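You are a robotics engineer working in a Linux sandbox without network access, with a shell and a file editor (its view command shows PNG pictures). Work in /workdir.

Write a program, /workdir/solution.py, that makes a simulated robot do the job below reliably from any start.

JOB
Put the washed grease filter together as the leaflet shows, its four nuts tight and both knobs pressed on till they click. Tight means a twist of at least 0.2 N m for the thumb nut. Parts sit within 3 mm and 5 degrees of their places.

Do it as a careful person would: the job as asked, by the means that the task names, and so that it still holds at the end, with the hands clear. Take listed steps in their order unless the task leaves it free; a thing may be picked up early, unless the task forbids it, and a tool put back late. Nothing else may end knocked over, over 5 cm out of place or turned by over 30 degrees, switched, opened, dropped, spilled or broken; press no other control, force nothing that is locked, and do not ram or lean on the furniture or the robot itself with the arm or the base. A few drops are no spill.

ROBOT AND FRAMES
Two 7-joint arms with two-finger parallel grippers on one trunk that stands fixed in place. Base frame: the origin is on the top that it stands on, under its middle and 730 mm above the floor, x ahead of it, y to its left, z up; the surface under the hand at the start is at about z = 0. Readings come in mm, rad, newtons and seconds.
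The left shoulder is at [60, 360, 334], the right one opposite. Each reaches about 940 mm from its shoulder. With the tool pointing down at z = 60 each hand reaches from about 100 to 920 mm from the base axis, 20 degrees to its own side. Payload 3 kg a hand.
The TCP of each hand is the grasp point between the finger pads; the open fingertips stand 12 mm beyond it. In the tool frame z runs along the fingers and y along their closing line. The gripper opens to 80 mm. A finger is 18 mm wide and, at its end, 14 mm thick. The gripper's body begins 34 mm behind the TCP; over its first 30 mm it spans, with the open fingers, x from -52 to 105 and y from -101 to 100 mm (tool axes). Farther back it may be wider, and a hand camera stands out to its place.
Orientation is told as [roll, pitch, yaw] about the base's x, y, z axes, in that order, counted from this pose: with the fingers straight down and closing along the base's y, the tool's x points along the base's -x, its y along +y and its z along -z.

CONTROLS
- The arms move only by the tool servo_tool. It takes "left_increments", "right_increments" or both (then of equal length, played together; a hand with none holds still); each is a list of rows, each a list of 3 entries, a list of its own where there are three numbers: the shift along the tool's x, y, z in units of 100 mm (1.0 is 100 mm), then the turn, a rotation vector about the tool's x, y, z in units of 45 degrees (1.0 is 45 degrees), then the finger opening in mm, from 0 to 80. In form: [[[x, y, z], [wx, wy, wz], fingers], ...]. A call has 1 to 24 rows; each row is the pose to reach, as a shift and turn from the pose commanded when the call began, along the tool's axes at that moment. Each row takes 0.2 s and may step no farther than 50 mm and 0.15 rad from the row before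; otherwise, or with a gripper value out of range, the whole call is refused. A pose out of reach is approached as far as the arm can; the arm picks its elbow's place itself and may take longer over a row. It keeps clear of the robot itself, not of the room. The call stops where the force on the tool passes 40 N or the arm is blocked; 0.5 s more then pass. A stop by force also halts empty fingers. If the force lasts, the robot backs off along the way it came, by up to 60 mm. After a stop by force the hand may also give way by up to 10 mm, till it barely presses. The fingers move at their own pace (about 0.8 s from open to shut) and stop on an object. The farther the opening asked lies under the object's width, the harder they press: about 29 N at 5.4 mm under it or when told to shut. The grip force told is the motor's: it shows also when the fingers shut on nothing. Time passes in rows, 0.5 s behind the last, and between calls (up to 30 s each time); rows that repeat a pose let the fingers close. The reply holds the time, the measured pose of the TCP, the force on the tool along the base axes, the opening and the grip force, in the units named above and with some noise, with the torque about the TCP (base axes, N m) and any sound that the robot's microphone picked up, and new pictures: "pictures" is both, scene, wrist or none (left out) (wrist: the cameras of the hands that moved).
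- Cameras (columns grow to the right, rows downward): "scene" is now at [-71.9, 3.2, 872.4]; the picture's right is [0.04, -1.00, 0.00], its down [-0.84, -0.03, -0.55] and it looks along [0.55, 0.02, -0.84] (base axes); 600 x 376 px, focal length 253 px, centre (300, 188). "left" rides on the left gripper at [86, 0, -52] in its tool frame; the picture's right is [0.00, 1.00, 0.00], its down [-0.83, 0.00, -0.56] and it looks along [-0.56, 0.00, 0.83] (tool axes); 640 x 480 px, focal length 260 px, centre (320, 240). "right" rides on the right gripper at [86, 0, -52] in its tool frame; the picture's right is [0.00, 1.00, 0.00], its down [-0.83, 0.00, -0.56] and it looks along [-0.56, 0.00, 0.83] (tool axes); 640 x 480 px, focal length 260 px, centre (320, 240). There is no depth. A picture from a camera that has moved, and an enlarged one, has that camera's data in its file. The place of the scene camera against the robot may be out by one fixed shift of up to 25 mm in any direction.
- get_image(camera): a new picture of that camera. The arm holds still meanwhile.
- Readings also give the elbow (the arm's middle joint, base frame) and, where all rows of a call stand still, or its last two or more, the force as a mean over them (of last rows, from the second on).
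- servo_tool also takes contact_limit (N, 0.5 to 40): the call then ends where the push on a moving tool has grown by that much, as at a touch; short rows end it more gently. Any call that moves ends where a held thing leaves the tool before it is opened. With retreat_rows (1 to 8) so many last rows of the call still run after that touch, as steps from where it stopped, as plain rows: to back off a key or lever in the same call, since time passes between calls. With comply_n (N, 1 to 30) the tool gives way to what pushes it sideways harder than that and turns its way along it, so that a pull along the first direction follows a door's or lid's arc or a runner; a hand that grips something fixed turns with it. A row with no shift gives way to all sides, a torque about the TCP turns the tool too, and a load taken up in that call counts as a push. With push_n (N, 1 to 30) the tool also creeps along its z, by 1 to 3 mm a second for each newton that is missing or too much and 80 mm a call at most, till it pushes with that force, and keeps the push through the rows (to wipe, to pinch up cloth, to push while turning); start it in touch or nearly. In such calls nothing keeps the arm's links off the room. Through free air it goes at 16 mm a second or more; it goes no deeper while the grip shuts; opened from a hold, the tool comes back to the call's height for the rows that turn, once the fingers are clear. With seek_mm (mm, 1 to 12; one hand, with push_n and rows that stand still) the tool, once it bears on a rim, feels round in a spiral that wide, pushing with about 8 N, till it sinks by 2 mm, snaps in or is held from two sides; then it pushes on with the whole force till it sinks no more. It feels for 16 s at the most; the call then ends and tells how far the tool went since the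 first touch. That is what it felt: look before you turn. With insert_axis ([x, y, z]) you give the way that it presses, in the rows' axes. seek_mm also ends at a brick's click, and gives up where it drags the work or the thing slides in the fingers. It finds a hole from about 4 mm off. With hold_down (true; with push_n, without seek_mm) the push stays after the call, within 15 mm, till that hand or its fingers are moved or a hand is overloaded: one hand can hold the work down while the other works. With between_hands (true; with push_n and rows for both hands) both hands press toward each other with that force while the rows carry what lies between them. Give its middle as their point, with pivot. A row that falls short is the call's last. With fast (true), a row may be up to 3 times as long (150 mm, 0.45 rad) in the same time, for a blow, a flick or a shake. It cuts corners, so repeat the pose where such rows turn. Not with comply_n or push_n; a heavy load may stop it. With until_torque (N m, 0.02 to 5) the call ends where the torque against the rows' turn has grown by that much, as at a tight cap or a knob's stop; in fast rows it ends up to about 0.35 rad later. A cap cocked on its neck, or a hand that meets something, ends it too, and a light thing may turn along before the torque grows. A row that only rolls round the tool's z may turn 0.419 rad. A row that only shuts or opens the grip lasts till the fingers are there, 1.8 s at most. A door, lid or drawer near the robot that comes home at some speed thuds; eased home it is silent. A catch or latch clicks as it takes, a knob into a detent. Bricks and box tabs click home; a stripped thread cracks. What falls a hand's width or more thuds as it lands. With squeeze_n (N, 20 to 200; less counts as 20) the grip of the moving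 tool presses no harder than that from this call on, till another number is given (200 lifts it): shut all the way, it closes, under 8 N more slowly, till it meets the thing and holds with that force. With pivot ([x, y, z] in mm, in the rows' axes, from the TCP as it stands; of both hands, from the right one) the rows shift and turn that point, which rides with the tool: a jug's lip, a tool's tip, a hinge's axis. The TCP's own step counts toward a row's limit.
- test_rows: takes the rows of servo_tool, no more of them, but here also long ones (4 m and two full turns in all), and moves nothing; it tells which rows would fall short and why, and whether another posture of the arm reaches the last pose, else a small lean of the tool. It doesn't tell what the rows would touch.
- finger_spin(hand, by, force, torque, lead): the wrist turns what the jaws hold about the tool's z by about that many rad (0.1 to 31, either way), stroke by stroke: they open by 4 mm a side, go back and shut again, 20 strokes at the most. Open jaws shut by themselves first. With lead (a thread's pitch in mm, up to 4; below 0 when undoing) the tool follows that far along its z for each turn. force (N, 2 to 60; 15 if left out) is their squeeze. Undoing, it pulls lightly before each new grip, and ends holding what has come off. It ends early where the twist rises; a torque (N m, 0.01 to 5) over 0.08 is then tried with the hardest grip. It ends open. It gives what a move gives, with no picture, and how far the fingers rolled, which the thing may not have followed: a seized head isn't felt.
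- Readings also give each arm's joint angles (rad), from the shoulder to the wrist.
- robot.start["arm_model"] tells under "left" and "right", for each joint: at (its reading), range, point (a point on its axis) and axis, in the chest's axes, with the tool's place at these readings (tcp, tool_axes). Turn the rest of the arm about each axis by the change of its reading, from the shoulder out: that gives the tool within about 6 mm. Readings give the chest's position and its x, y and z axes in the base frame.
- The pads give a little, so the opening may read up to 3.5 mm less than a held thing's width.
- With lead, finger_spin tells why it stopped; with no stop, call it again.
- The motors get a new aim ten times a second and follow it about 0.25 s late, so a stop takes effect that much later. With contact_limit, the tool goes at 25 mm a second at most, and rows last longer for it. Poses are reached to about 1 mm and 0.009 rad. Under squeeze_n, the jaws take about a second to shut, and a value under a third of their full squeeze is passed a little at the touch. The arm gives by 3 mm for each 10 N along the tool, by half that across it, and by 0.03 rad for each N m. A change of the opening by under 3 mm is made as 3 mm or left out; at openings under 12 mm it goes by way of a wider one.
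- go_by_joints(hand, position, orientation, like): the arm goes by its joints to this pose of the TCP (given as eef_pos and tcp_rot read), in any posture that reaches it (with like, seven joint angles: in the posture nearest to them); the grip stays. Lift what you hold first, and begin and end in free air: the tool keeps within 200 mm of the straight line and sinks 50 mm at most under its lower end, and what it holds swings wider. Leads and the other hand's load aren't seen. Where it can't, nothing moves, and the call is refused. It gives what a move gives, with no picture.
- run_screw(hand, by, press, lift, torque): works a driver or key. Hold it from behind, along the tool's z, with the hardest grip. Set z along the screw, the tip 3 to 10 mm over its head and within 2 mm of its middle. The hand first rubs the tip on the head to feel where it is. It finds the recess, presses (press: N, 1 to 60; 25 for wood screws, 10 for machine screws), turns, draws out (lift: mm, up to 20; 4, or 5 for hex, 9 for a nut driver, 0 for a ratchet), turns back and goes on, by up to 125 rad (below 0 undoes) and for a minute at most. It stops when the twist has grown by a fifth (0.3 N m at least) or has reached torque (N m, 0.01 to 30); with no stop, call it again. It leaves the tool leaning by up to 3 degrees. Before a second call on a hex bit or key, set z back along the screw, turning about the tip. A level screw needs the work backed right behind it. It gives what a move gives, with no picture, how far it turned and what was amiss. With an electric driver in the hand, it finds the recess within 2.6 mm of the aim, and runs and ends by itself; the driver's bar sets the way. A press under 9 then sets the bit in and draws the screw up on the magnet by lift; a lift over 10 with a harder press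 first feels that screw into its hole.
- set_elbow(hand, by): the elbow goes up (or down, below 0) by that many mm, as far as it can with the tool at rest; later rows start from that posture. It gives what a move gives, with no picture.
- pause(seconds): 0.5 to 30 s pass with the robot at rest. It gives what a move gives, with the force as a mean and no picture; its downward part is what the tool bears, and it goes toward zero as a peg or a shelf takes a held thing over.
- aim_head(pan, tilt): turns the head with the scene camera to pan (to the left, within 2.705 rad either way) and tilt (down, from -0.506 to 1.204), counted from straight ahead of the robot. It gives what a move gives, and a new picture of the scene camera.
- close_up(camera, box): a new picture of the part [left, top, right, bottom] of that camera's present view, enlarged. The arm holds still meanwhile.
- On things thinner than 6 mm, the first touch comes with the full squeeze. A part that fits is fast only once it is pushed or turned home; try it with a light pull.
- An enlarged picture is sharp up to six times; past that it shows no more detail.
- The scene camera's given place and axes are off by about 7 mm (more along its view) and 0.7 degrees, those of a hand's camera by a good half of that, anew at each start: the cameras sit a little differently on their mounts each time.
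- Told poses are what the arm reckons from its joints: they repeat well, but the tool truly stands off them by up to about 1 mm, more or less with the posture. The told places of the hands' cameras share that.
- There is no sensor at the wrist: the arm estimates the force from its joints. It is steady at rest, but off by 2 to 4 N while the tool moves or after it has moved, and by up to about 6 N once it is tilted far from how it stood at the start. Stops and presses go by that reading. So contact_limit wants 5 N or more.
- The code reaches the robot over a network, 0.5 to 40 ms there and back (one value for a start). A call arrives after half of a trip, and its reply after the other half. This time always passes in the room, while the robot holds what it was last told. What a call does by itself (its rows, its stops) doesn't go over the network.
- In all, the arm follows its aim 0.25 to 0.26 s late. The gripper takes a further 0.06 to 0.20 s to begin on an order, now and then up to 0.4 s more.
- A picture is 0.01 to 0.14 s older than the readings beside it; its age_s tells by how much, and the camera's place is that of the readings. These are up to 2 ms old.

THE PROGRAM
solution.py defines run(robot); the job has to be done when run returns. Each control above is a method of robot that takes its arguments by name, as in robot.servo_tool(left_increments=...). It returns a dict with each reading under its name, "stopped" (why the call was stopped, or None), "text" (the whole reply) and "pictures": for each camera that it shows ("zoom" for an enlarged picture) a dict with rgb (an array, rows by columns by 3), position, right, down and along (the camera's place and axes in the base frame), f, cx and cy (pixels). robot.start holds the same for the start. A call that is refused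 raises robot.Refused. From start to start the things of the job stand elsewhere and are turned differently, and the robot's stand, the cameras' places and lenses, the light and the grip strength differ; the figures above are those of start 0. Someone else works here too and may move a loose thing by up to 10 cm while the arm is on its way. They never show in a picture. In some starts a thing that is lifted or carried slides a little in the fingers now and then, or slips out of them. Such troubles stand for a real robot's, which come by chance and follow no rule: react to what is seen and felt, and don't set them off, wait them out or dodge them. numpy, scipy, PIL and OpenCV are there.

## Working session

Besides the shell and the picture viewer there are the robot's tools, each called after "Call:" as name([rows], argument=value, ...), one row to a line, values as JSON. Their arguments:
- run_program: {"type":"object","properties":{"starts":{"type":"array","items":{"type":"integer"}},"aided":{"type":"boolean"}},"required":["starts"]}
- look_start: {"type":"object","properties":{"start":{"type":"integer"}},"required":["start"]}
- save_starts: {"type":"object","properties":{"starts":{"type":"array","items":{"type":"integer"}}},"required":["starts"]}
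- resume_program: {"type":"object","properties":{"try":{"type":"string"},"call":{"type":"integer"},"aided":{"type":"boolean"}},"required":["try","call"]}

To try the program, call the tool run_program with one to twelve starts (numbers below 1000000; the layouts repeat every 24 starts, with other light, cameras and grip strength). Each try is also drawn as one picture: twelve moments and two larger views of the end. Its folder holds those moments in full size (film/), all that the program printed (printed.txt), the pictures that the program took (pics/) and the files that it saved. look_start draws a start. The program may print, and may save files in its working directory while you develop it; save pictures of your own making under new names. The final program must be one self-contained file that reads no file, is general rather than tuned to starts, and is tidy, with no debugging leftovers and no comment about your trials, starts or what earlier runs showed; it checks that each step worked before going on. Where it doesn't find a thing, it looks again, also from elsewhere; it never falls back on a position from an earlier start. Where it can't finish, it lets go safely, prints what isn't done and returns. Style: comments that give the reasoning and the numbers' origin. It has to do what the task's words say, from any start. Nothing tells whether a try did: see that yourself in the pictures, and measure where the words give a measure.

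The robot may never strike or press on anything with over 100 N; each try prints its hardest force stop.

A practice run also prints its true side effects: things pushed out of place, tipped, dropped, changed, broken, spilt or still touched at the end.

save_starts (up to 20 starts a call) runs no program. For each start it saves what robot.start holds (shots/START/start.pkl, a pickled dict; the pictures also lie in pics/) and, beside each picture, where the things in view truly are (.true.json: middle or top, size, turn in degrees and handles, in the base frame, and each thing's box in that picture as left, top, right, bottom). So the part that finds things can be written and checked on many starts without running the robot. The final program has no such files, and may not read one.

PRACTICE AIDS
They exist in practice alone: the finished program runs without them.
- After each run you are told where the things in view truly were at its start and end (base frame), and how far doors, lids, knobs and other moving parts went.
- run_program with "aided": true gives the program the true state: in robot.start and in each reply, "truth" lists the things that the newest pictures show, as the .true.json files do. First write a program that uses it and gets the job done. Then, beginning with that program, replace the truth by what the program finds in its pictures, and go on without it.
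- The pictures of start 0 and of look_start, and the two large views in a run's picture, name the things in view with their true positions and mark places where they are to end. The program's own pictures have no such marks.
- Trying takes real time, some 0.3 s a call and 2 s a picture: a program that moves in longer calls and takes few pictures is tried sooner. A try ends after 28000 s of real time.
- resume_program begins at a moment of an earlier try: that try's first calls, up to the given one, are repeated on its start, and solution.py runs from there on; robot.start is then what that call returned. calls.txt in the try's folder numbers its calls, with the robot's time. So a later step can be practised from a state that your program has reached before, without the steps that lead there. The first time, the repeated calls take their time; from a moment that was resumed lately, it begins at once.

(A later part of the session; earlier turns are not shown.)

Call:
run_program(starts=[36,37,38,39,40,41,42,43,44,45,46,47], aided=false)

```text
start 36: the program ran to its end; ended at 1207 s after 747 calls; force stops 0; side effects: none; picture: runs/054_start36/film.png
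truly, at the start (base frame, mm): filter frame middle [470.0, -140.0, 37.0], turned 90.0 degrees; short baffle middle [682.0, -398.0, 16.0], turned -180.0 degrees; short baffle middle [616.0, -398.0, 16.0], turned -180.0 degrees; short baffle middle [462.0, -610.0, 15.0], turned 120.0 degrees; short baffle middle [471.0, -383.0, 16.0], turned 178.0 degrees; short baffle middle [382.0, -443.0, 16.0], turned 146.0 degrees; long baffle middle [650.0, 132.0, 16.0], turned -180.0 degrees; long baffle middle [580.0, 132.0, 16.0], turned -180.0 degrees; long baffle middle [510.0, 132.0, 16.0], turned -180.0 degrees; long baffle middle [383.0, 310.0, 16.0], turned -146.0 degrees; clamp bar middle [685.0, -140.0, 18.0], turned 90.0 degrees; clamp bar middle [629.0, -140.0, 18.0], turned 90.0 degrees; lifting knob middle [613.0, -562.0, 20.0], turned 13.0 degrees; lifting knob middle [468.0, -515.0, 20.0], turned -102.0 degrees; thumb nut middle [631.0, 318.0, 16.0], turned 163.0 degrees; thumb nut middle [389.0, 167.0, 16.0], turned -5.0 degrees
truly, at the end (base frame, mm): filter frame middle [469.0, -140.0, 37.0], turned 91.0 degrees; short baffle middle [468.0, -84.0, 24.0], turned -89.0 degrees; short baffle middle [468.0, -28.0, 24.0], turned 90.0 degrees; short baffle middle [469.0, -140.0, 24.0], turned -89.0 degrees; short baffle middle [471.0, -252.0, 24.0], turned -89.0 degrees; short baffle middle [470.0, -196.0, 24.0], turned -90.0 degrees; long baffle middle [469.0, -168.0, 32.0], turned -89.0 degrees; long baffle middle [470.0, -223.0, 32.0], turned -89.0 degrees; long baffle middle [468.0, -55.0, 32.0], turned -89.0 degrees; long baffle middle [470.0, -112.0, 32.0], turned 91.0 degrees; clamp bar middle [543.0, -138.0, 49.0], turned 90.0 degrees; clamp bar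 middle [395.0, -141.0, 49.0], turned 91.0 degrees; lifting knob middle [543.0, -138.0, 61.0], turned 103.0 degrees; lifting knob middle [395.0, -141.0, 61.0], turned 79.0 degrees; thumb nut middle [545.0, -280.0, 57.0], turned 178.0 degrees; thumb nut middle [397.0, -281.0, 57.0], turned -28.0 degrees
A thumb nut is tight: 6.1 turns, 2 stops at 0.3 N m.
A thumb nut is tight: 6.1 turns, 2 stops at 0.3 N m.
A thumb nut is tight: 6.1 turns, 2 stops at 0.3 N m.
A thumb nut is tight: 6.1 turns, 2 stops at 0.3 N m.
The filter is together.

start 37: the program ran to its end; ended at 1094 s after 721 calls; force stops 0; side effects: none; picture: runs/054_start37/film.png
truly, at the start (base frame, mm): filter frame middle [490.0, -140.0, 37.0], turned 90.0 degrees; short baffle middle [676.0, -516.0, 16.0], turned 175.0 degrees; short baffle middle [616.0, -398.0, 16.0], turned 180.0 degrees; short baffle middle [550.0, -398.0, 16.0], turned 180.0 degrees; short baffle middle [484.0, -398.0, 16.0], turned 180.0 degrees; short baffle middle [382.0, -447.0, 16.0], turned -149.0 degrees; long baffle middle [650.0, 132.0, 16.0], turned 180.0 degrees; long baffle middle [580.0, 132.0, 16.0], turned 180.0 degrees; long baffle middle [510.0, 132.0, 16.0], turned 180.0 degrees; long baffle middle [413.0, 223.0, 16.0], turned -148.0 degrees; clamp bar middle [685.0, -140.0, 18.0], turned 90.0 degrees; clamp bar middle [629.0, -140.0, 18.0], turned 90.0 degrees; lifting knob middle [478.0, -504.0, 20.0], turned 145.0 degrees; lifting knob middle [432.0, -583.0, 20.0], turned -128.0 degrees; thumb nut middle [625.0, 334.0, 13.0], turned 3.0 degrees; thumb nut middle [452.0, 112.0, 16.0], turned 170.0 degrees
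truly, at the end (base frame, mm): filter frame middle [489.0, -140.0, 37.0], turned 90.0 degrees; short baffle middle [489.0, -140.0, 24.0], turned -90.0 degrees; short baffle middle [488.0, -196.0, 24.0], turned -90.0 degrees; short baffle middle [489.0, -28.0, 24.0], turned 90.0 degrees; short baffle middle [489.0, -251.0, 24.0], turned -90.0 degrees; short baffle middle [489.0, -84.0, 24.0], turned 90.0 degrees; long baffle middle [488.0, -167.0, 32.0], turned -90.0 degrees; long baffle middle [489.0, -56.0, 32.0], turned -90.0 degrees; long baffle middle [489.0, -223.0, 32.0], turned -90.0 degrees; long baffle middle [488.0, -112.0, 32.0], turned -90.0 degrees; clamp bar middle [562.0, -141.0, 49.0], turned 90.0 degrees; clamp bar middle [415.0, -141.0, 49.0], turned 90.0 degrees; lifting knob middle [415.0, -141.0, 61.0], turned -36.0 degrees; lifting knob middle [562.0, -141.0, 61.0], turned -38.0 degrees; thumb nut middle [563.0, -281.0, 57.0], turned -61.0 degrees; thumb nut middle [415.0, 1.0, 57.0], turned 136.0 degrees
Trying again: stopped in row 4 (right hand): the held thing left the tool; the commanded pose is now the measured one.
A thumb nut is tight: 6.2 turns, 2 stops at 0.3 N m.
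A thumb nut is tight: 6.1 turns, 2 stops at 0.3 N m.
A thumb nut is tight: 6.2 turns, 2 stops at 0.3 N m.
A thumb nut is tight: 7.1 turns, 3 stops at 0.3 N m.
The filter is together.

start 38: the program ran to its end; ended at 1095 s after 760 calls; force stops 0; side effects: none; picture: runs/054_start38/film.png
truly, at the start (base frame, mm): filter frame middle [442.0, -13.0, 37.0], turned 90.0 degrees; short baffle middle [634.0, -271.0, 16.0], turned -180.0 degrees; short baffle middle [568.0, -271.0, 16.0], turned -180.0 degrees; short baffle middle [502.0, -271.0, 16.0], turned -180.0 degrees; short baffle middle [436.0, -271.0, 16.0], turned -180.0 degrees; short baffle middle [370.0, -271.0, 16.0], turned -180.0 degrees; long baffle middle [601.0, 259.0, 16.0], turned -180.0 degrees; long baffle middle [531.0, 259.0, 16.0], turned -180.0 degrees; long baffle middle [469.0, 334.0, 16.0], turned 175.0 degrees; long baffle middle [391.0, 259.0, 16.0], turned -180.0 degrees; clamp bar middle [665.0, 68.0, 18.0], turned 95.0 degrees; clamp bar middle [581.0, -13.0, 18.0], turned 90.0 degrees; lifting knob middle [636.0, -442.0, 20.0], turned 130.0 degrees; lifting knob middle [413.0, -413.0, 20.0], turned 137.0 degrees; thumb nut middle [618.0, 435.0, 16.0], turned -11.0 degrees; thumb nut middle [378.0, 397.0, 16.0], turned -177.0 degrees
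truly, at the end (base frame, mm): filter frame middle [441.0, -12.0, 37.0], turned 90.0 degrees; short baffle middle [440.0, -12.0, 24.0], turned -90.0 degrees; short baffle middle [440.0, 44.0, 24.0], turned 90.0 degrees; short baffle middle [440.0, 100.0, 24.0], turned 90.0 degrees; short baffle middle [441.0, -124.0, 24.0], turned -90.0 degrees; short baffle middle [441.0, -67.0, 24.0], turned -90.0 degrees; long baffle middle [440.0, -40.0, 32.0], turned -90.0 degrees; long baffle middle [441.0, 72.0, 32.0], turned -90.0 degrees; long baffle middle [440.0, 16.0, 32.0], turned -90.0 degrees; long baffle middle [440.0, -96.0, 32.0], turned -90.0 degrees; clamp bar middle [514.0, -12.0, 49.0], turned 90.0 degrees; clamp bar middle [368.0, -13.0, 49.0], turned 90.0 degrees; lifting knob middle [368.0, -13.0, 61.0], turned -141.0 degrees; lifting knob middle [514.0, -12.0, 61.0], turned -133.0 degrees; thumb nut middle [515.0, 129.0, 57.0], turned -13.0 degrees; thumb nut middle [367.0, 129.0, 57.0], turned 121.0 degrees
A thumb nut is tight: 8.0 turns, 3 stops at 0.3 N m.
A thumb nut is tight: 6.9 turns, 2 stops at 0.3 N m.
A thumb nut is tight: 7.6 turns, 3 stops at 0.3 N m.
A thumb nut is tight: 6.9 turns, 2 stops at 0.3 N m.
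The filter is together.

start 39: the program ran to its end; ended at 1172 s after 761 calls; force stops 0; side effects: none; picture: runs/054_start39/film.png
truly, at the start (base frame, mm): filter frame middle [490.0, -140.0, 37.0], turned 90.0 degrees; short baffle middle [676.0, -424.0, 16.0], turned -5.0 degrees; short baffle middle [616.0, -398.0, 16.0], turned -180.0 degrees; short baffle middle [489.0, -417.0, 16.0], turned -172.0 degrees; short baffle middle [459.0, -602.0, 16.0], turned 176.0 degrees; short baffle middle [365.0, -429.0, 15.0], turned -131.0 degrees; long baffle middle [650.0, 132.0, 16.0], turned -180.0 degrees; long baffle middle [580.0, 132.0, 16.0], turned -180.0 degrees; long baffle middle [510.0, 132.0, 16.0], turned -180.0 degrees; long baffle middle [402.0, 121.0, 16.0], turned -169.0 degrees; clamp bar middle [712.0, -184.0, 18.0], turned 94.0 degrees; clamp bar middle [629.0, -140.0, 18.0], turned 90.0 degrees; lifting knob middle [655.0, -544.0, 20.0], turned 25.0 degrees; lifting knob middle [635.0, -593.0, 20.0], turned 102.0 degrees; thumb nut middle [624.0, 318.0, 16.0], turned 47.0 degrees; thumb nut middle [382.0, 254.0, 16.0], turned -36.0 degrees
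truly, at the end (base frame, mm): filter frame middle [489.0, -140.0, 37.0], turned 90.0 degrees; short baffle middle [490.0, -84.0, 24.0], turned 90.0 degrees; short baffle middle [490.0, -28.0, 24.0], turned -90.0 degrees; short baffle middle [488.0, -251.0, 24.0], turned -90.0 degrees; short baffle middle [489.0, -139.0, 24.0], turned -90.0 degrees; short baffle middle [490.0, -195.0, 24.0], turned -90.0 degrees; long baffle middle [489.0, -112.0, 32.0], turned -90.0 degrees; long baffle middle [488.0, -168.0, 32.0], turned -90.0 degrees; long baffle middle [489.0, -56.0, 32.0], turned -90.0 degrees; long baffle middle [490.0, -224.0, 32.0], turned -90.0 degrees; clamp bar middle [563.0, -139.0, 49.0], turned 90.0 degrees; clamp bar middle [415.0, -140.0, 49.0], turned 90.0 degrees; lifting knob middle [415.0, -140.0, 61.0], turned -127.0 degrees; lifting knob middle [563.0, -139.0, 61.0], turned -170.0 degrees; thumb nut middle [563.0, -281.0, 57.0], turned -163.0 degrees; thumb nut middle [416.0, 1.0, 57.0], turned -129.0 degrees
Trying again: a short baffle doesn't lie as it was thought to.
Trying again: stopped in row 2 (right hand): the held thing left the tool; the commanded pose is now the measured one.
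Trying again: the short baffle has left the fingers.
Trying again: stopped in row 2 (right hand): the held thing left the tool; the commanded pose is now the measured one.
A thumb nut is tight: 6.1 turns, 2 stops at 0.3 N m.
A thumb nut is tight: 6.1 turns, 2 stops at 0.3 N m.
Trying again: stopped in row 2 (left hand): the held thing left the tool; the commanded pose is now the measured one.
A thumb nut is tight: 6.1 turns, 2 stops at 0.3 N m.
A thumb nut is tight: 6.1 turns, 2 stops at 0.3 N m.
The filter is together.

start 40: the program ran to its end; ended at 1037 s after 715 calls; force stops 0; side effects: none; picture: runs/054_start40/film.png
truly, at the start (base frame, mm): filter frame middle [437.0, -52.0, 37.0], turned 91.0 degrees; short baffle middle [652.0, -337.0, 16.0], turned -5.0 degrees; short baffle middle [567.0, -309.0, 16.0], turned -179.0 degrees; short baffle middle [501.0, -310.0, 16.0], turned -179.0 degrees; short baffle middle [443.0, -426.0, 16.0], turned 1.0 degrees; short baffle middle [364.0, -340.0, 16.0], turned -162.0 degrees; long baffle middle [613.0, 272.0, 16.0], turned -18.0 degrees; long baffle middle [524.0, 221.0, 16.0], turned -179.0 degrees; long baffle middle [454.0, 220.0, 16.0], turned -179.0 degrees; long baffle middle [326.0, 426.0, 12.0], turned 163.0 degrees; clamp bar middle [632.0, -50.0, 18.0], turned 91.0 degrees; clamp bar middle [576.0, -50.0, 18.0], turned 91.0 degrees; lifting knob middle [369.0, -449.0, 20.0], turned 18.0 degrees; lifting knob middle [551.0, -419.0, 20.0], turned -71.0 degrees; thumb nut middle [407.0, 370.0, 16.0], turned 79.0 degrees; thumb nut middle [311.0, 182.0, 11.0], turned -179.0 degrees
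truly, at the end (base frame, mm): filter frame middle [437.0, -52.0, 37.0], turned 91.0 degrees; short baffle middle [436.0, 4.0, 24.0], turned 91.0 degrees; short baffle middle [435.0, 60.0, 24.0], turned 91.0 degrees; short baffle middle [439.0, -163.0, 24.0], turned -89.0 degrees; short baffle middle [437.0, -51.0, 24.0], turned 91.0 degrees; short baffle middle [437.0, -107.0, 24.0], turned -89.0 degrees; long baffle middle [436.0, -80.0, 32.0], turned -90.0 degrees; long baffle middle [436.0, 32.0, 32.0], turned -89.0 degrees; long baffle middle [437.0, -135.0, 32.0], turned -89.0 degrees; long baffle middle [436.0, -23.0, 32.0], turned 91.0 degrees; clamp bar middle [510.0, -51.0, 49.0], turned 91.0 degrees; clamp bar middle [362.0, -54.0, 49.0], turned 91.0 degrees; lifting knob middle [510.0, -51.0, 61.0], turned 108.0 degrees; lifting knob middle [362.0, -54.0, 61.0], turned 19.0 degrees; thumb nut middle [509.0, 90.0, 57.0], turned -105.0 degrees; thumb nut middle [364.0, -194.0, 57.0], turned 118.0 degrees
A thumb nut is tight: 6.1 turns, 2 stops at 0.3 N m.
A thumb nut is tight: 6.1 turns, 2 stops at 0.3 N m.
A thumb nut is tight: 6.1 turns, 2 stops at 0.3 N m.
A thumb nut is tight: 6.1 turns, 2 stops at 0.3 N m.
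Trying again: a knob doesn't lie as it was thought to.
The filter is together.

start 41: the program ran to its end; ended at 956 s after 626 calls; force stops 1, the hardest at 41 N; side effects: none; picture: runs/054_start41/film.png
truly, at the start (base frame, mm): filter frame middle [444.0, -14.0, 37.0], turned 92.0 degrees; short baffle middle [661.0, -249.0, 16.0], turned 6.0 degrees; short baffle middle [571.0, -292.0, 16.0], turned -8.0 degrees; short baffle middle [506.0, -455.0, 16.0], turned -79.0 degrees; short baffle middle [445.0, -272.0, 16.0], turned -178.0 degrees; short baffle middle [379.0, -273.0, 16.0], turned -178.0 degrees; long baffle middle [597.0, 263.0, 16.0], turned -178.0 degrees; long baffle middle [540.0, 444.0, 12.0], turned -86.0 degrees; long baffle middle [457.0, 259.0, 16.0], turned -178.0 degrees; long baffle middle [387.0, 257.0, 16.0], turned -178.0 degrees; clamp bar middle [639.0, -8.0, 18.0], turned 92.0 degrees; clamp bar middle [583.0, -10.0, 18.0], turned 92.0 degrees; lifting knob middle [401.0, -407.0, 20.0], turned -13.0 degrees; lifting knob middle [474.0, -398.0, 20.0], turned 92.0 degrees; thumb nut middle [664.0, 326.0, 16.0], turned -73.0 degrees; thumb nut middle [413.0, 479.0, 8.0], turned 26.0 degrees
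truly, at the end (base frame, mm): filter frame middle [443.0, -13.0, 37.0], turned 92.0 degrees; short baffle middle [441.0, 43.0, 24.0], turned 92.0 degrees; short baffle middle [445.0, -69.0, 24.0], turned 91.0 degrees; short baffle middle [443.0, -13.0, 24.0], turned 91.0 degrees; short baffle middle [446.0, -125.0, 24.0], turned -88.0 degrees; short baffle middle [440.0, 99.0, 24.0], turned 92.0 degrees; long baffle middle [444.0, -41.0, 32.0], turned -88.0 degrees; long baffle middle [443.0, 14.0, 32.0], turned 92.0 degrees; long baffle middle [446.0, -97.0, 32.0], turned -88.0 degrees; long baffle middle [440.0, 71.0, 32.0], turned -88.0 degrees; clamp bar middle [516.0, -11.0, 49.0], turned 92.0 degrees; clamp bar middle [368.0, -14.0, 49.0], turned 92.0 degrees; lifting knob middle [516.0, -11.0, 61.0], turned 79.0 degrees; lifting knob middle [368.0, -14.0, 61.0], turned -177.0 degrees; thumb nut middle [513.0, 130.0, 57.0], turned 169.0 degrees; thumb nut middle [521.0, -152.0, 57.0], turned -152.0 degrees
A thumb nut is tight: 6.2 turns, 2 stops at 0.3 N m.
A thumb nut is tight: 6.5 turns, 3 stops at 0.3 N m.
A thumb nut is tight: 6.1 turns, 2 stops at 0.3 N m.
A thumb nut is tight: 6.1 turns, 2 stops at 0.3 N m.
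The filter is together.

start 42: the program ran to its end; ended at 1138 s after 734 calls; force stops 0; side effects: none; picture: runs/054_start42/film.png
truly, at the start (base frame, mm): filter frame middle [440.0, 50.0, 37.0], turned 90.0 degrees; short baffle middle [638.0, -241.0, 16.0], turned -165.0 degrees; short baffle middle [568.0, -208.0, 16.0], turned -180.0 degrees; short baffle middle [502.0, -208.0, 16.0], turned -180.0 degrees; short baffle middle [436.0, -208.0, 16.0], turned -180.0 degrees; short baffle middle [352.0, -290.0, 16.0], turned -161.0 degrees; long baffle middle [655.0, 431.0, 16.0], turned -8.0 degrees; long baffle middle [480.0, 518.0, 15.0], turned 24.0 degrees; long baffle middle [459.0, 322.0, 16.0], turned -180.0 degrees; long baffle middle [326.0, 361.0, 16.0], turned 93.0 degrees; clamp bar middle [667.0, 120.0, 18.0], turned -94.0 degrees; clamp bar middle [579.0, 50.0, 18.0], turned 90.0 degrees; lifting knob middle [479.0, -362.0, 20.0], turned -19.0 degrees; lifting knob middle [371.0, -143.0, 20.0], turned 6.0 degrees; thumb nut middle [394.0, 253.0, 16.0], turned 155.0 degrees; thumb nut middle [337.0, 507.0, 16.0], turned 33.0 degrees
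truly, at the end (base frame, mm): filter frame middle [439.0, 52.0, 37.0], turned 90.0 degrees; short baffle middle [438.0, 108.0, 24.0], turned 90.0 degrees; short baffle middle [439.0, -4.0, 24.0], turned 91.0 degrees; short baffle middle [437.0, 164.0, 24.0], turned 91.0 degrees; short baffle middle [440.0, -60.0, 24.0], turned 91.0 degrees; short baffle middle [439.0, 52.0, 24.0], turned -90.0 degrees; long baffle middle [440.0, 24.0, 32.0], turned -90.0 degrees; long baffle middle [438.0, 80.0, 32.0], turned 90.0 degrees; long baffle middle [439.0, -32.0, 32.0], turned -90.0 degrees; long baffle middle [438.0, 136.0, 32.0], turned -90.0 degrees; clamp bar middle [513.0, 51.0, 49.0], turned -90.0 degrees; clamp bar middle [365.0, 52.0, 49.0], turned 91.0 degrees; lifting knob middle [513.0, 51.0, 61.0], turned 72.0 degrees; lifting knob middle [365.0, 52.0, 61.0], turned 96.0 degrees; thumb nut middle [364.0, 192.0, 57.0], turned 8.0 degrees; thumb nut middle [514.0, -89.0, 57.0], turned -81.0 degrees
Trying again: a long baffle doesn't lie as it was thought to.
Trying again: stopped in row 1 (left hand): the held thing left the tool; the commanded pose is now the measured one.
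A thumb nut is tight: 6.5 turns, 3 stops at 0.3 N m.
A thumb nut is tight: 6.1 turns, 2 stops at 0.3 N m.
A thumb nut is tight: 7.9 turns, 3 stops at 0.3 N m.
A thumb nut is tight: 6.1 turns, 2 stops at 0.3 N m.
The filter is together.

start 43: the program ran to its end; ended at 982 s after 675 calls; force stops 0; side effects: none; picture: runs/054_start43/film.png
truly, at the start (base frame, mm): filter frame middle [450.0, 4.0, 37.0], turned 89.0 degrees; short baffle middle [596.0, -438.0, 16.0], turned -87.0 degrees; short baffle middle [572.0, -255.0, 16.0], turned 179.0 degrees; short baffle middle [506.0, -254.0, 16.0], turned 179.0 degrees; short baffle middle [440.0, -253.0, 16.0], turned 179.0 degrees; short baffle middle [330.0, -334.0, 16.0], turned 51.0 degrees; long baffle middle [614.0, 274.0, 16.0], turned 179.0 degrees; long baffle middle [544.0, 275.0, 16.0], turned 179.0 degrees; long baffle middle [474.0, 276.0, 16.0], turned 179.0 degrees; long baffle middle [404.0, 277.0, 16.0], turned 179.0 degrees; clamp bar middle [645.0, 2.0, 18.0], turned 89.0 degrees; clamp bar middle [589.0, 2.0, 18.0], turned 89.0 degrees; lifting knob middle [654.0, -292.0, 20.0], turned 167.0 degrees; lifting knob middle [392.0, -435.0, 20.0], turned -27.0 degrees; thumb nut middle [398.0, 432.0, 16.0], turned 4.0 degrees; thumb nut middle [678.0, 373.0, 16.0], turned -61.0 degrees
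truly, at the end (base frame, mm): filter frame middle [448.0, 5.0, 37.0], turned 89.0 degrees; short baffle middle [449.0, 5.0, 24.0], turned 89.0 degrees; short baffle middle [448.0, -51.0, 24.0], turned -91.0 degrees; short baffle middle [450.0, 117.0, 24.0], turned 89.0 degrees; short baffle middle [446.0, -107.0, 24.0], turned -91.0 degrees; short baffle middle [450.0, 60.0, 24.0], turned -91.0 degrees; long baffle middle [450.0, 32.0, 32.0], turned -91.0 degrees; long baffle middle [448.0, -23.0, 32.0], turned -91.0 degrees; long baffle middle [447.0, -79.0, 32.0], turned -91.0 degrees; long baffle middle [450.0, 89.0, 32.0], turned -91.0 degrees; clamp bar middle [522.0, 4.0, 49.0], turned 89.0 degrees; clamp bar middle [374.0, 5.0, 49.0], turned 89.0 degrees; lifting knob middle [374.0, 5.0, 61.0], turned -14.0 degrees; lifting knob middle [522.0, 4.0, 61.0], turned 62.0 degrees; thumb nut middle [377.0, 147.0, 57.0], turned -26.0 degrees; thumb nut middle [372.0, -135.0, 57.0], turned -177.0 degrees
A thumb nut is tight: 6.3 turns, 2 stops at 0.3 N m.
A thumb nut is tight: 6.2 turns, 2 stops at 0.3 N m.
A thumb nut is tight: 6.5 turns, 3 stops at 0.3 N m.
A thumb nut is tight: 6.5 turns, 3 stops at 0.3 N m.
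The filter is together.

start 44: the program ran to its end; ended at 1074 s after 718 calls; force stops 0; side effects: none; picture: runs/054_start44/film.png
truly, at the start (base frame, mm): filter frame middle [437.0, 108.0, 37.0], turned 91.0 degrees; short baffle middle [565.0, -146.0, 16.0], turned 174.0 degrees; short baffle middle [641.0, -319.0, 16.0], turned 12.0 degrees; short baffle middle [499.0, -150.0, 16.0], turned -179.0 degrees; short baffle middle [433.0, -150.0, 16.0], turned -179.0 degrees; short baffle middle [377.0, -300.0, 16.0], turned -141.0 degrees; long baffle middle [596.0, 392.0, 16.0], turned 12.0 degrees; long baffle middle [515.0, 435.0, 16.0], turned -171.0 degrees; long baffle middle [454.0, 380.0, 16.0], turned -179.0 degrees; long baffle middle [384.0, 379.0, 16.0], turned -179.0 degrees; clamp bar middle [632.0, 110.0, 18.0], turned 91.0 degrees; clamp bar middle [576.0, 109.0, 18.0], turned 91.0 degrees; lifting knob middle [373.0, -122.0, 20.0], turned -87.0 degrees; lifting knob middle [494.0, -268.0, 20.0], turned -78.0 degrees; thumb nut middle [449.0, 498.0, 16.0], turned -76.0 degrees; thumb nut middle [619.0, 577.0, 12.0], turned -82.0 degrees
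truly, at the end (base frame, mm): filter frame middle [436.0, 107.0, 37.0], turned 91.0 degrees; short baffle middle [437.0, 52.0, 24.0], turned -89.0 degrees; short baffle middle [435.0, 108.0, 24.0], turned 91.0 degrees; short baffle middle [434.0, 219.0, 24.0], turned 91.0 degrees; short baffle middle [438.0, -5.0, 24.0], turned 91.0 degrees; short baffle middle [436.0, 163.0, 24.0], turned 91.0 degrees; long baffle middle [436.0, 79.0, 32.0], turned 91.0 degrees; long baffle middle [435.0, 135.0, 32.0], turned -89.0 degrees; long baffle middle [437.0, 23.0, 32.0], turned -89.0 degrees; long baffle middle [434.0, 191.0, 32.0], turned -89.0 degrees; clamp bar middle [509.0, 108.0, 49.0], turned 91.0 degrees; clamp bar middle [362.0, 105.0, 49.0], turned 91.0 degrees; lifting knob middle [362.0, 105.0, 61.0], turned 124.0 degrees; lifting knob middle [509.0, 108.0, 61.0], turned 12.0 degrees; thumb nut middle [359.0, 247.0, 57.0], turned -157.0 degrees; thumb nut middle [512.0, -32.0, 57.0], turned -61.0 degrees
Trying again: stopped in row 2 (left hand): the held thing left the tool; the commanded pose is now the measured one.
A thumb nut is tight: 6.2 turns, 2 stops at 0.3 N m.
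A thumb nut is tight: 6.1 turns, 2 stops at 0.3 N m.
A thumb nut is tight: 6.2 turns, 2 stops at 0.3 N m.
A thumb nut is tight: 6.1 turns, 2 stops at 0.3 N m.
The filter is together.

start 45: the program ran to its end; ended at 1127 s after 756 calls; force stops 0; side effects: none; picture: runs/054_start45/film.png
truly, at the start (base frame, mm): filter frame middle [450.0, -83.0, 37.0], turned 90.0 degrees; short baffle middle [643.0, -340.0, 16.0], turned -180.0 degrees; short baffle middle [577.0, -340.0, 16.0], turned -180.0 degrees; short baffle middle [511.0, -341.0, 16.0], turned -180.0 degrees; short baffle middle [445.0, -341.0, 16.0], turned -180.0 degrees; short baffle middle [334.0, -388.0, 16.0], turned 70.0 degrees; long baffle middle [609.0, 190.0, 16.0], turned -180.0 degrees; long baffle middle [539.0, 189.0, 16.0], turned -180.0 degrees; long baffle middle [469.0, 189.0, 16.0], turned -180.0 degrees; long baffle middle [399.0, 189.0, 16.0], turned -180.0 degrees; clamp bar middle [645.0, -82.0, 18.0], turned 90.0 degrees; clamp bar middle [589.0, -82.0, 18.0], turned 90.0 degrees; lifting knob middle [668.0, -456.0, 20.0], turned -129.0 degrees; lifting knob middle [562.0, -596.0, 12.0], turned -91.0 degrees; thumb nut middle [527.0, 306.0, 16.0], turned 114.0 degrees; thumb nut middle [353.0, 346.0, 16.0], turned 121.0 degrees
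truly, at the end (base frame, mm): filter frame middle [449.0, -83.0, 37.0], turned 90.0 degrees; short baffle middle [450.0, -27.0, 24.0], turned 90.0 degrees; short baffle middle [450.0, -139.0, 24.0], turned -90.0 degrees; short baffle middle [449.0, 30.0, 24.0], turned 90.0 degrees; short baffle middle [450.0, -194.0, 24.0], turned 90.0 degrees; short baffle middle [450.0, -83.0, 24.0], turned 90.0 degrees; long baffle middle [450.0, -56.0, 32.0], turned 90.0 degrees; long baffle middle [449.0, -111.0, 32.0], turned -89.0 degrees; long baffle middle [449.0, -167.0, 32.0], turned -90.0 degrees; long baffle middle [449.0, 1.0, 32.0], turned -90.0 degrees; clamp bar middle [524.0, -84.0, 50.0], turned 90.0 degrees; clamp bar middle [374.0, -83.0, 49.0], turned 90.0 degrees; lifting knob middle [374.0, -83.0, 61.0], turned -38.0 degrees; lifting knob middle [524.0, -84.0, 61.0], turned -73.0 degrees; thumb nut middle [376.0, -224.0, 57.0], turned -29.0 degrees; thumb nut middle [375.0, 58.0, 57.0], turned 96.0 degrees
Trying again: a short baffle doesn't lie as it was thought to.
A thumb nut is tight: 6.5 turns, 2 stops at 0.3 N m.
A thumb nut is tight: 6.2 turns, 2 stops at 0.3 N m.
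A thumb nut is tight: 6.4 turns, 3 stops at 0.3 N m.
A thumb nut is tight: 6.1 turns, 2 stops at 0.3 N m.
Trying again: a knob doesn't lie as it was thought to.
The filter is together.

start 46: the program ran to its end; ended at 1148 s after 750 calls; force stops 0; side effects: none; picture: runs/054_start46/film.png
truly, at the start (base frame, mm): filter frame middle [440.0, -90.0, 37.0], turned 90.0 degrees; short baffle middle [632.0, -348.0, 16.0], turned -180.0 degrees; short baffle middle [566.0, -348.0, 16.0], turned -180.0 degrees; short baffle middle [500.0, -348.0, 16.0], turned -180.0 degrees; short baffle middle [641.0, -502.0, 16.0], turned 12.0 degrees; short baffle middle [551.0, -540.0, 16.0], turned -174.0 degrees; long baffle middle [600.0, 182.0, 16.0], turned -180.0 degrees; long baffle middle [653.0, 345.0, 16.0], turned 178.0 degrees; long baffle middle [505.0, 249.0, 16.0], turned -169.0 degrees; long baffle middle [359.0, 168.0, 16.0], turned 174.0 degrees; clamp bar middle [635.0, -90.0, 18.0], turned 90.0 degrees; clamp bar middle [579.0, -90.0, 18.0], turned 90.0 degrees; lifting knob middle [435.0, -388.0, 20.0], turned 160.0 degrees; lifting knob middle [399.0, -501.0, 20.0], turned 44.0 degrees; thumb nut middle [438.0, 327.0, 16.0], turned -121.0 degrees; thumb nut middle [409.0, 381.0, 11.0], turned 129.0 degrees
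truly, at the end (base frame, mm): filter frame middle [440.0, -90.0, 37.0], turned 90.0 degrees; short baffle middle [439.0, -146.0, 24.0], turned -90.0 degrees; short baffle middle [439.0, 22.0, 24.0], turned 90.0 degrees; short baffle middle [440.0, -202.0, 24.0], turned -90.0 degrees; short baffle middle [440.0, -34.0, 24.0], turned 90.0 degrees; short baffle middle [439.0, -90.0, 24.0], turned 90.0 degrees; long baffle middle [440.0, -6.0, 32.0], turned -90.0 degrees; long baffle middle [439.0, -62.0, 32.0], turned -90.0 degrees; long baffle middle [440.0, -119.0, 32.0], turned -90.0 degrees; long baffle middle [439.0, -174.0, 32.0], turned -90.0 degrees; clamp bar middle [365.0, -91.0, 49.0], turned 90.0 degrees; clamp bar middle [514.0, -89.0, 49.0], turned 90.0 degrees; lifting knob middle [365.0, -91.0, 61.0], turned -110.0 degrees; lifting knob middle [514.0, -89.0, 61.0], turned 135.0 degrees; thumb nut middle [365.0, 51.0, 57.0], turned 58.0 degrees; thumb nut middle [514.0, -231.0, 57.0], turned 35.0 degrees
Trying again: stopped in row 2 (left hand): the held thing left the tool; the commanded pose is now the measured one.
A thumb nut is tight: 6.1 turns, 2 stops at 0.3 N m.
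A thumb nut is tight: 6.1 turns, 2 stops at 0.3 N m.
A thumb nut is tight: 6.9 turns, 2 stops at 0.3 N m.
A thumb nut is tight: 6.2 turns, 2 stops at 0.3 N m.
Trying again: a knob doesn't lie as it was thought to.
The filter is together.

start 47: the program ran to its end; ended at 1125 s after 740 calls; force stops 0; side effects: none; picture: runs/054_start47/film.png
truly, at the start (base frame, mm): filter frame middle [440.0, 110.0, 37.0], turned 90.0 degrees; short baffle middle [632.0, -148.0, 16.0], turned -180.0 degrees; short baffle middle [566.0, -148.0, 16.0], turned -180.0 degrees; short baffle middle [453.0, -300.0, 16.0], turned 144.0 degrees; short baffle middle [434.0, -148.0, 16.0], turned -180.0 degrees; short baffle middle [368.0, -148.0, 16.0], turned -180.0 degrees; long baffle middle [618.0, 362.0, 16.0], turned 153.0 degrees; long baffle middle [530.0, 382.0, 16.0], turned -180.0 degrees; long baffle middle [460.0, 382.0, 16.0], turned -180.0 degrees; long baffle middle [330.0, 404.0, 16.0], turned 64.0 degrees; clamp bar middle [635.0, 110.0, 18.0], turned 90.0 degrees; clamp bar middle [579.0, 110.0, 18.0], turned 90.0 degrees; lifting knob middle [481.0, -85.0, 20.0], turned -91.0 degrees; lifting knob middle [558.0, -400.0, 12.0], turned 137.0 degrees; thumb nut middle [555.0, 563.0, 16.0], turned 97.0 degrees; thumb nut middle [648.0, 563.0, 16.0], turned 40.0 degrees
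truly, at the end (base frame, mm): filter frame middle [439.0, 110.0, 37.0], turned 90.0 degrees; short baffle middle [439.0, 167.0, 24.0], turned -90.0 degrees; short baffle middle [439.0, 54.0, 24.0], turned -90.0 degrees; short baffle middle [440.0, 110.0, 24.0], turned -90.0 degrees; short baffle middle [439.0, -2.0, 24.0], turned 90.0 degrees; short baffle middle [439.0, 222.0, 24.0], turned 90.0 degrees; long baffle middle [440.0, 83.0, 32.0], turned 90.0 degrees; long baffle middle [440.0, 194.0, 32.0], turned -90.0 degrees; long baffle middle [439.0, 26.0, 32.0], turned -90.0 degrees; long baffle middle [438.0, 138.0, 32.0], turned 90.0 degrees; clamp bar middle [512.0, 110.0, 49.0], turned 90.0 degrees; clamp bar middle [364.0, 110.0, 49.0], turned 90.0 degrees; lifting knob middle [364.0, 110.0, 61.0], turned 0.0 degrees; lifting knob middle [512.0, 110.0, 61.0], turned -85.0 degrees; thumb nut middle [513.0, 251.0, 57.0], turned -24.0 degrees; thumb nut middle [512.0, -31.0, 57.0], turned -133.0 degrees
Trying again: a short baffle doesn't lie as it was thought to.
A thumb nut is tight: 6.1 turns, 2 stops at 0.3 N m.
A thumb nut is tight: 6.4 turns, 3 stops at 0.3 N m.
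A thumb nut is tight: 6.1 turns, 2 stops at 0.3 N m.
A thumb nut is tight: 6.1 turns, 2 stops at 0.3 N m.
Trying again: a knob doesn't lie as it was thought to.
The filter is together.
```

```bash
cd /workdir && md5sum solution.py final_054.py && grep -nE "\blog\(|\bkeep\(|\bdump\(|open\(" solution.py; python3 -m py_compile solution.py && echo ok; ls runs | tail -15; grep -niE "start [0-9]|trial|earlier run|debug" solution.py | head
```

```text
679d9aa7eed8c4fae802e0cf0840e087  solution.py
679d9aa7eed8c4fae802e0cf0840e087  final_054.py
617:    red, green, blue = np.moveaxis(np.log(plan.rgb + 12), 2, 0)
735:    red, green, _ = np.log(sample(view.rgb, view.project(points)[0][None])[0] + 12).T
ok
051_start18
052_start18
053_start16
054_start36
054_start37
054_start38
054_start39
054_start40
054_start41
054_start42
054_start43
054_start44
054_start45
054_start46
054_start47
```

```bash
cd /workdir && ls runs/054_start39; for d in runs/054_start*; do echo "== $d"; grep -iE "left the fingers|slip|not done|isn't done|as thought|drop" $d/printed.txt | sort | uniq -c; tail -1 $d/printed.txt; done
```

```text
calls.txt
film
film.png
pics
printed.txt
solution.py
== runs/054_start36
The filter is together.
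== runs/054_start37
The filter is together.
== runs/054_start38
The filter is together.
== runs/054_start39
      1 Trying again: a short baffle doesn't lie as it was thought to.
      1 Trying again: the short baffle has left the fingers.
The filter is together.
== runs/054_start40
      1 Trying again: a knob doesn't lie as it was thought to.
The filter is together.
== runs/054_start41
The filter is together.
== runs/054_start42
      1 Trying again: a long baffle doesn't lie as it was thought to.
The filter is together.
== runs/054_start43
The filter is together.
== runs/054_start44
The filter is together.
== runs/054_start45
      1 Trying again: a knob doesn't lie as it was thought to.
      1 Trying again: a short baffle doesn't lie as it was thought to.
The filter is together.
== runs/054_start46
      1 Trying again: a knob doesn't lie as it was thought to.
The filter is together.
== runs/054_start47
      1 Trying again: a knob doesn't lie as it was thought to.
      1 Trying again: a short baffle doesn't lie as it was thought to.
The filter is together.
```

View /workdir/runs/054_start39/film.png

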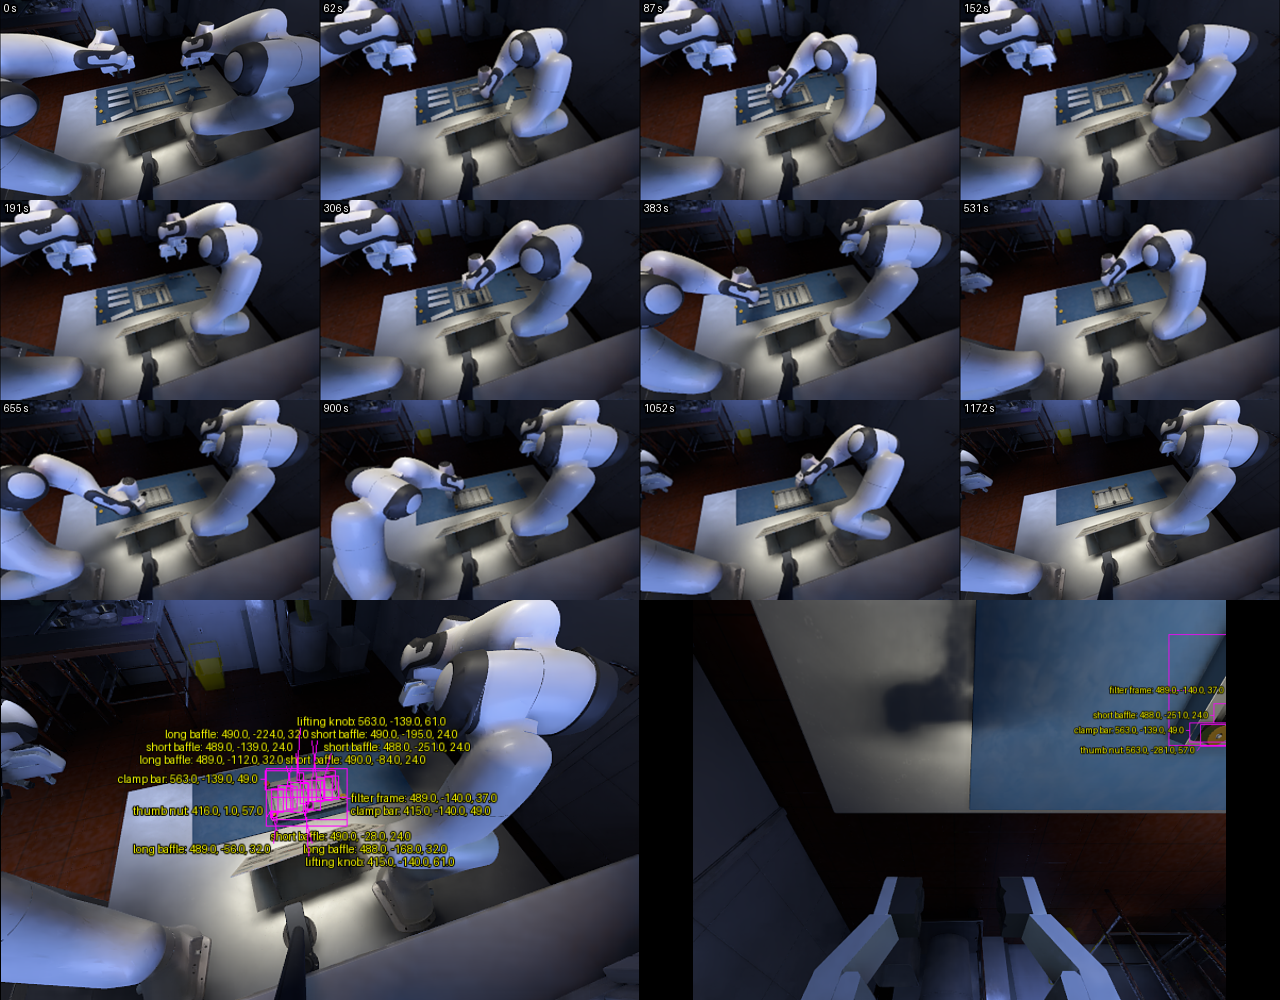

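```bash
cd /workdir && for d in runs/054_start*; do echo "== $d"; cat $d/printed.txt; done; echo; head -5 runs/054_start37/calls.txt; grep -ilE "left the|slip|lost" runs/054_start*/calls.txt; grep -iE "left the|leaves|slip|lost" runs/054_start*/calls.txt | cut -c1-220
```

```text
== runs/054_start36
A thumb nut is tight: 6.1 turns, 2 stops at 0.3 N m.
A thumb nut is tight: 6.1 turns, 2 stops at 0.3 N m.
A thumb nut is tight: 6.1 turns, 2 stops at 0.3 N m.
A thumb nut is tight: 6.1 turns, 2 stops at 0.3 N m.
The filter is together.
== runs/054_start37
Trying again: stopped in row 4 (right hand): the held thing left the tool; the commanded pose is now the measured one.
A thumb nut is tight: 6.2 turns, 2 stops at 0.3 N m.
A thumb nut is tight: 6.1 turns, 2 stops at 0.3 N m.
A thumb nut is tight: 6.2 turns, 2 stops at 0.3 N m.
A thumb nut is tight: 7.1 turns, 3 stops at 0.3 N m.
The filter is together.
== runs/054_start38
A thumb nut is tight: 8.0 turns, 3 stops at 0.3 N m.
A thumb nut is tight: 6.9 turns, 2 stops at 0.3 N m.
A thumb nut is tight: 7.6 turns, 3 stops at 0.3 N m.
A thumb nut is tight: 6.9 turns, 2 stops at 0.3 N m.
The filter is together.
== runs/054_start39
Trying again: a short baffle doesn't lie as it was thought to.
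Trying again: stopped in row 2 (right hand): the held thing left the tool; the commanded pose is now the measured one.
Trying again: the short baffle has left the fingers.
Trying again: stopped in row 2 (right hand): the held thing left the tool; the commanded pose is now the measured one.
A thumb nut is tight: 6.1 turns, 2 stops at 0.3 N m.
A thumb nut is tight: 6.1 turns, 2 stops at 0.3 N m.
Trying again: stopped in row 2 (left hand): the held thing left the tool; the commanded pose is now the measured one.
A thumb nut is tight: 6.1 turns, 2 stops at 0.3 N m.
A thumb nut is tight: 6.1 turns, 2 stops at 0.3 N m.
The filter is together.
== runs/054_start40
A thumb nut is tight: 6.1 turns, 2 stops at 0.3 N m.
A thumb nut is tight: 6.1 turns, 2 stops at 0.3 N m.
A thumb nut is tight: 6.1 turns, 2 stops at 0.3 N m.
A thumb nut is tight: 6.1 turns, 2 stops at 0.3 N m.
Trying again: a knob doesn't lie as it was thought to.
The filter is together.
== runs/054_start41
A thumb nut is tight: 6.2 turns, 2 stops at 0.3 N m.
A thumb nut is tight: 6.5 turns, 3 stops at 0.3 N m.
A thumb nut is tight: 6.1 turns, 2 stops at 0.3 N m.
A thumb nut is tight: 6.1 turns, 2 stops at 0.3 N m.
The filter is together.
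== runs/054_start42
Trying again: a long baffle doesn't lie as it was thought to.
Trying again: stopped in row 1 (left hand): the held thing left the tool; the commanded pose is now the measured one.
A thumb nut is tight: 6.5 turns, 3 stops at 0.3 N m.
A thumb nut is tight: 6.1 turns, 2 stops at 0.3 N m.
A thumb nut is tight: 7.9 turns, 3 stops at 0.3 N m.
A thumb nut is tight: 6.1 turns, 2 stops at 0.3 N m.
The filter is together.
== runs/054_start43
A thumb nut is tight: 6.3 turns, 2 stops at 0.3 N m.
A thumb nut is tight: 6.2 turns, 2 stops at 0.3 N m.
A thumb nut is tight: 6.5 turns, 3 stops at 0.3 N m.
A thumb nut is tight: 6.5 turns, 3 stops at 0.3 N m.
The filter is together.
== runs/054_start44
Trying again: stopped in row 2 (left hand): the held thing left the tool; the commanded pose is now the measured one.
A thumb nut is tight: 6.2 turns, 2 stops at 0.3 N m.
A thumb nut is tight: 6.1 turns, 2 stops at 0.3 N m.
A thumb nut is tight: 6.2 turns, 2 stops at 0.3 N m.
A thumb nut is tight: 6.1 turns, 2 stops at 0.3 N m.
The filter is together.
== runs/054_start45
Trying again: a short baffle doesn't lie as it was thought to.
A thumb nut is tight: 6.5 turns, 2 stops at 0.3 N m.
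A thumb nut is tight: 6.2 turns, 2 stops at 0.3 N m.
A thumb nut is tight: 6.4 turns, 3 stops at 0.3 N m.
A thumb nut is tight: 6.1 turns, 2 stops at 0.3 N m.
Trying again: a knob doesn't lie as it was thought to.
The filter is together.
== runs/054_start46
Trying again: stopped in row 2 (left hand): the held thing left the tool; the commanded pose is now the measured one.
A thumb nut is tight: 6.1 turns, 2 stops at 0.3 N m.
A thumb nut is tight: 6.1 turns, 2 stops at 0.3 N m.
A thumb nut is tight: 6.9 turns, 2 stops at 0.3 N m.
A thumb nut is tight: 6.2 turns, 2 stops at 0.3 N m.
Trying again: a knob doesn't lie as it was thought to.
The filter is together.
== runs/054_start47
Trying again: a short baffle doesn't lie as it was thought to.
A thumb nut is tight: 6.1 turns, 2 stops at 0.3 N m.
A thumb nut is tight: 6.4 turns, 3 stops at 0.3 N m.
A thumb nut is tight: 6.1 turns, 2 stops at 0.3 N m.
A thumb nut is tight: 6.1 turns, 2 stops at 0.3 N m.
Trying again: a knob doesn't lie as it was thought to.
The filter is together.

1 4.1 s servo_tool
2 5.6 s servo_tool
3 5.6 s close_up
4 5.7 s close_up
5 5.7 s close_up
```

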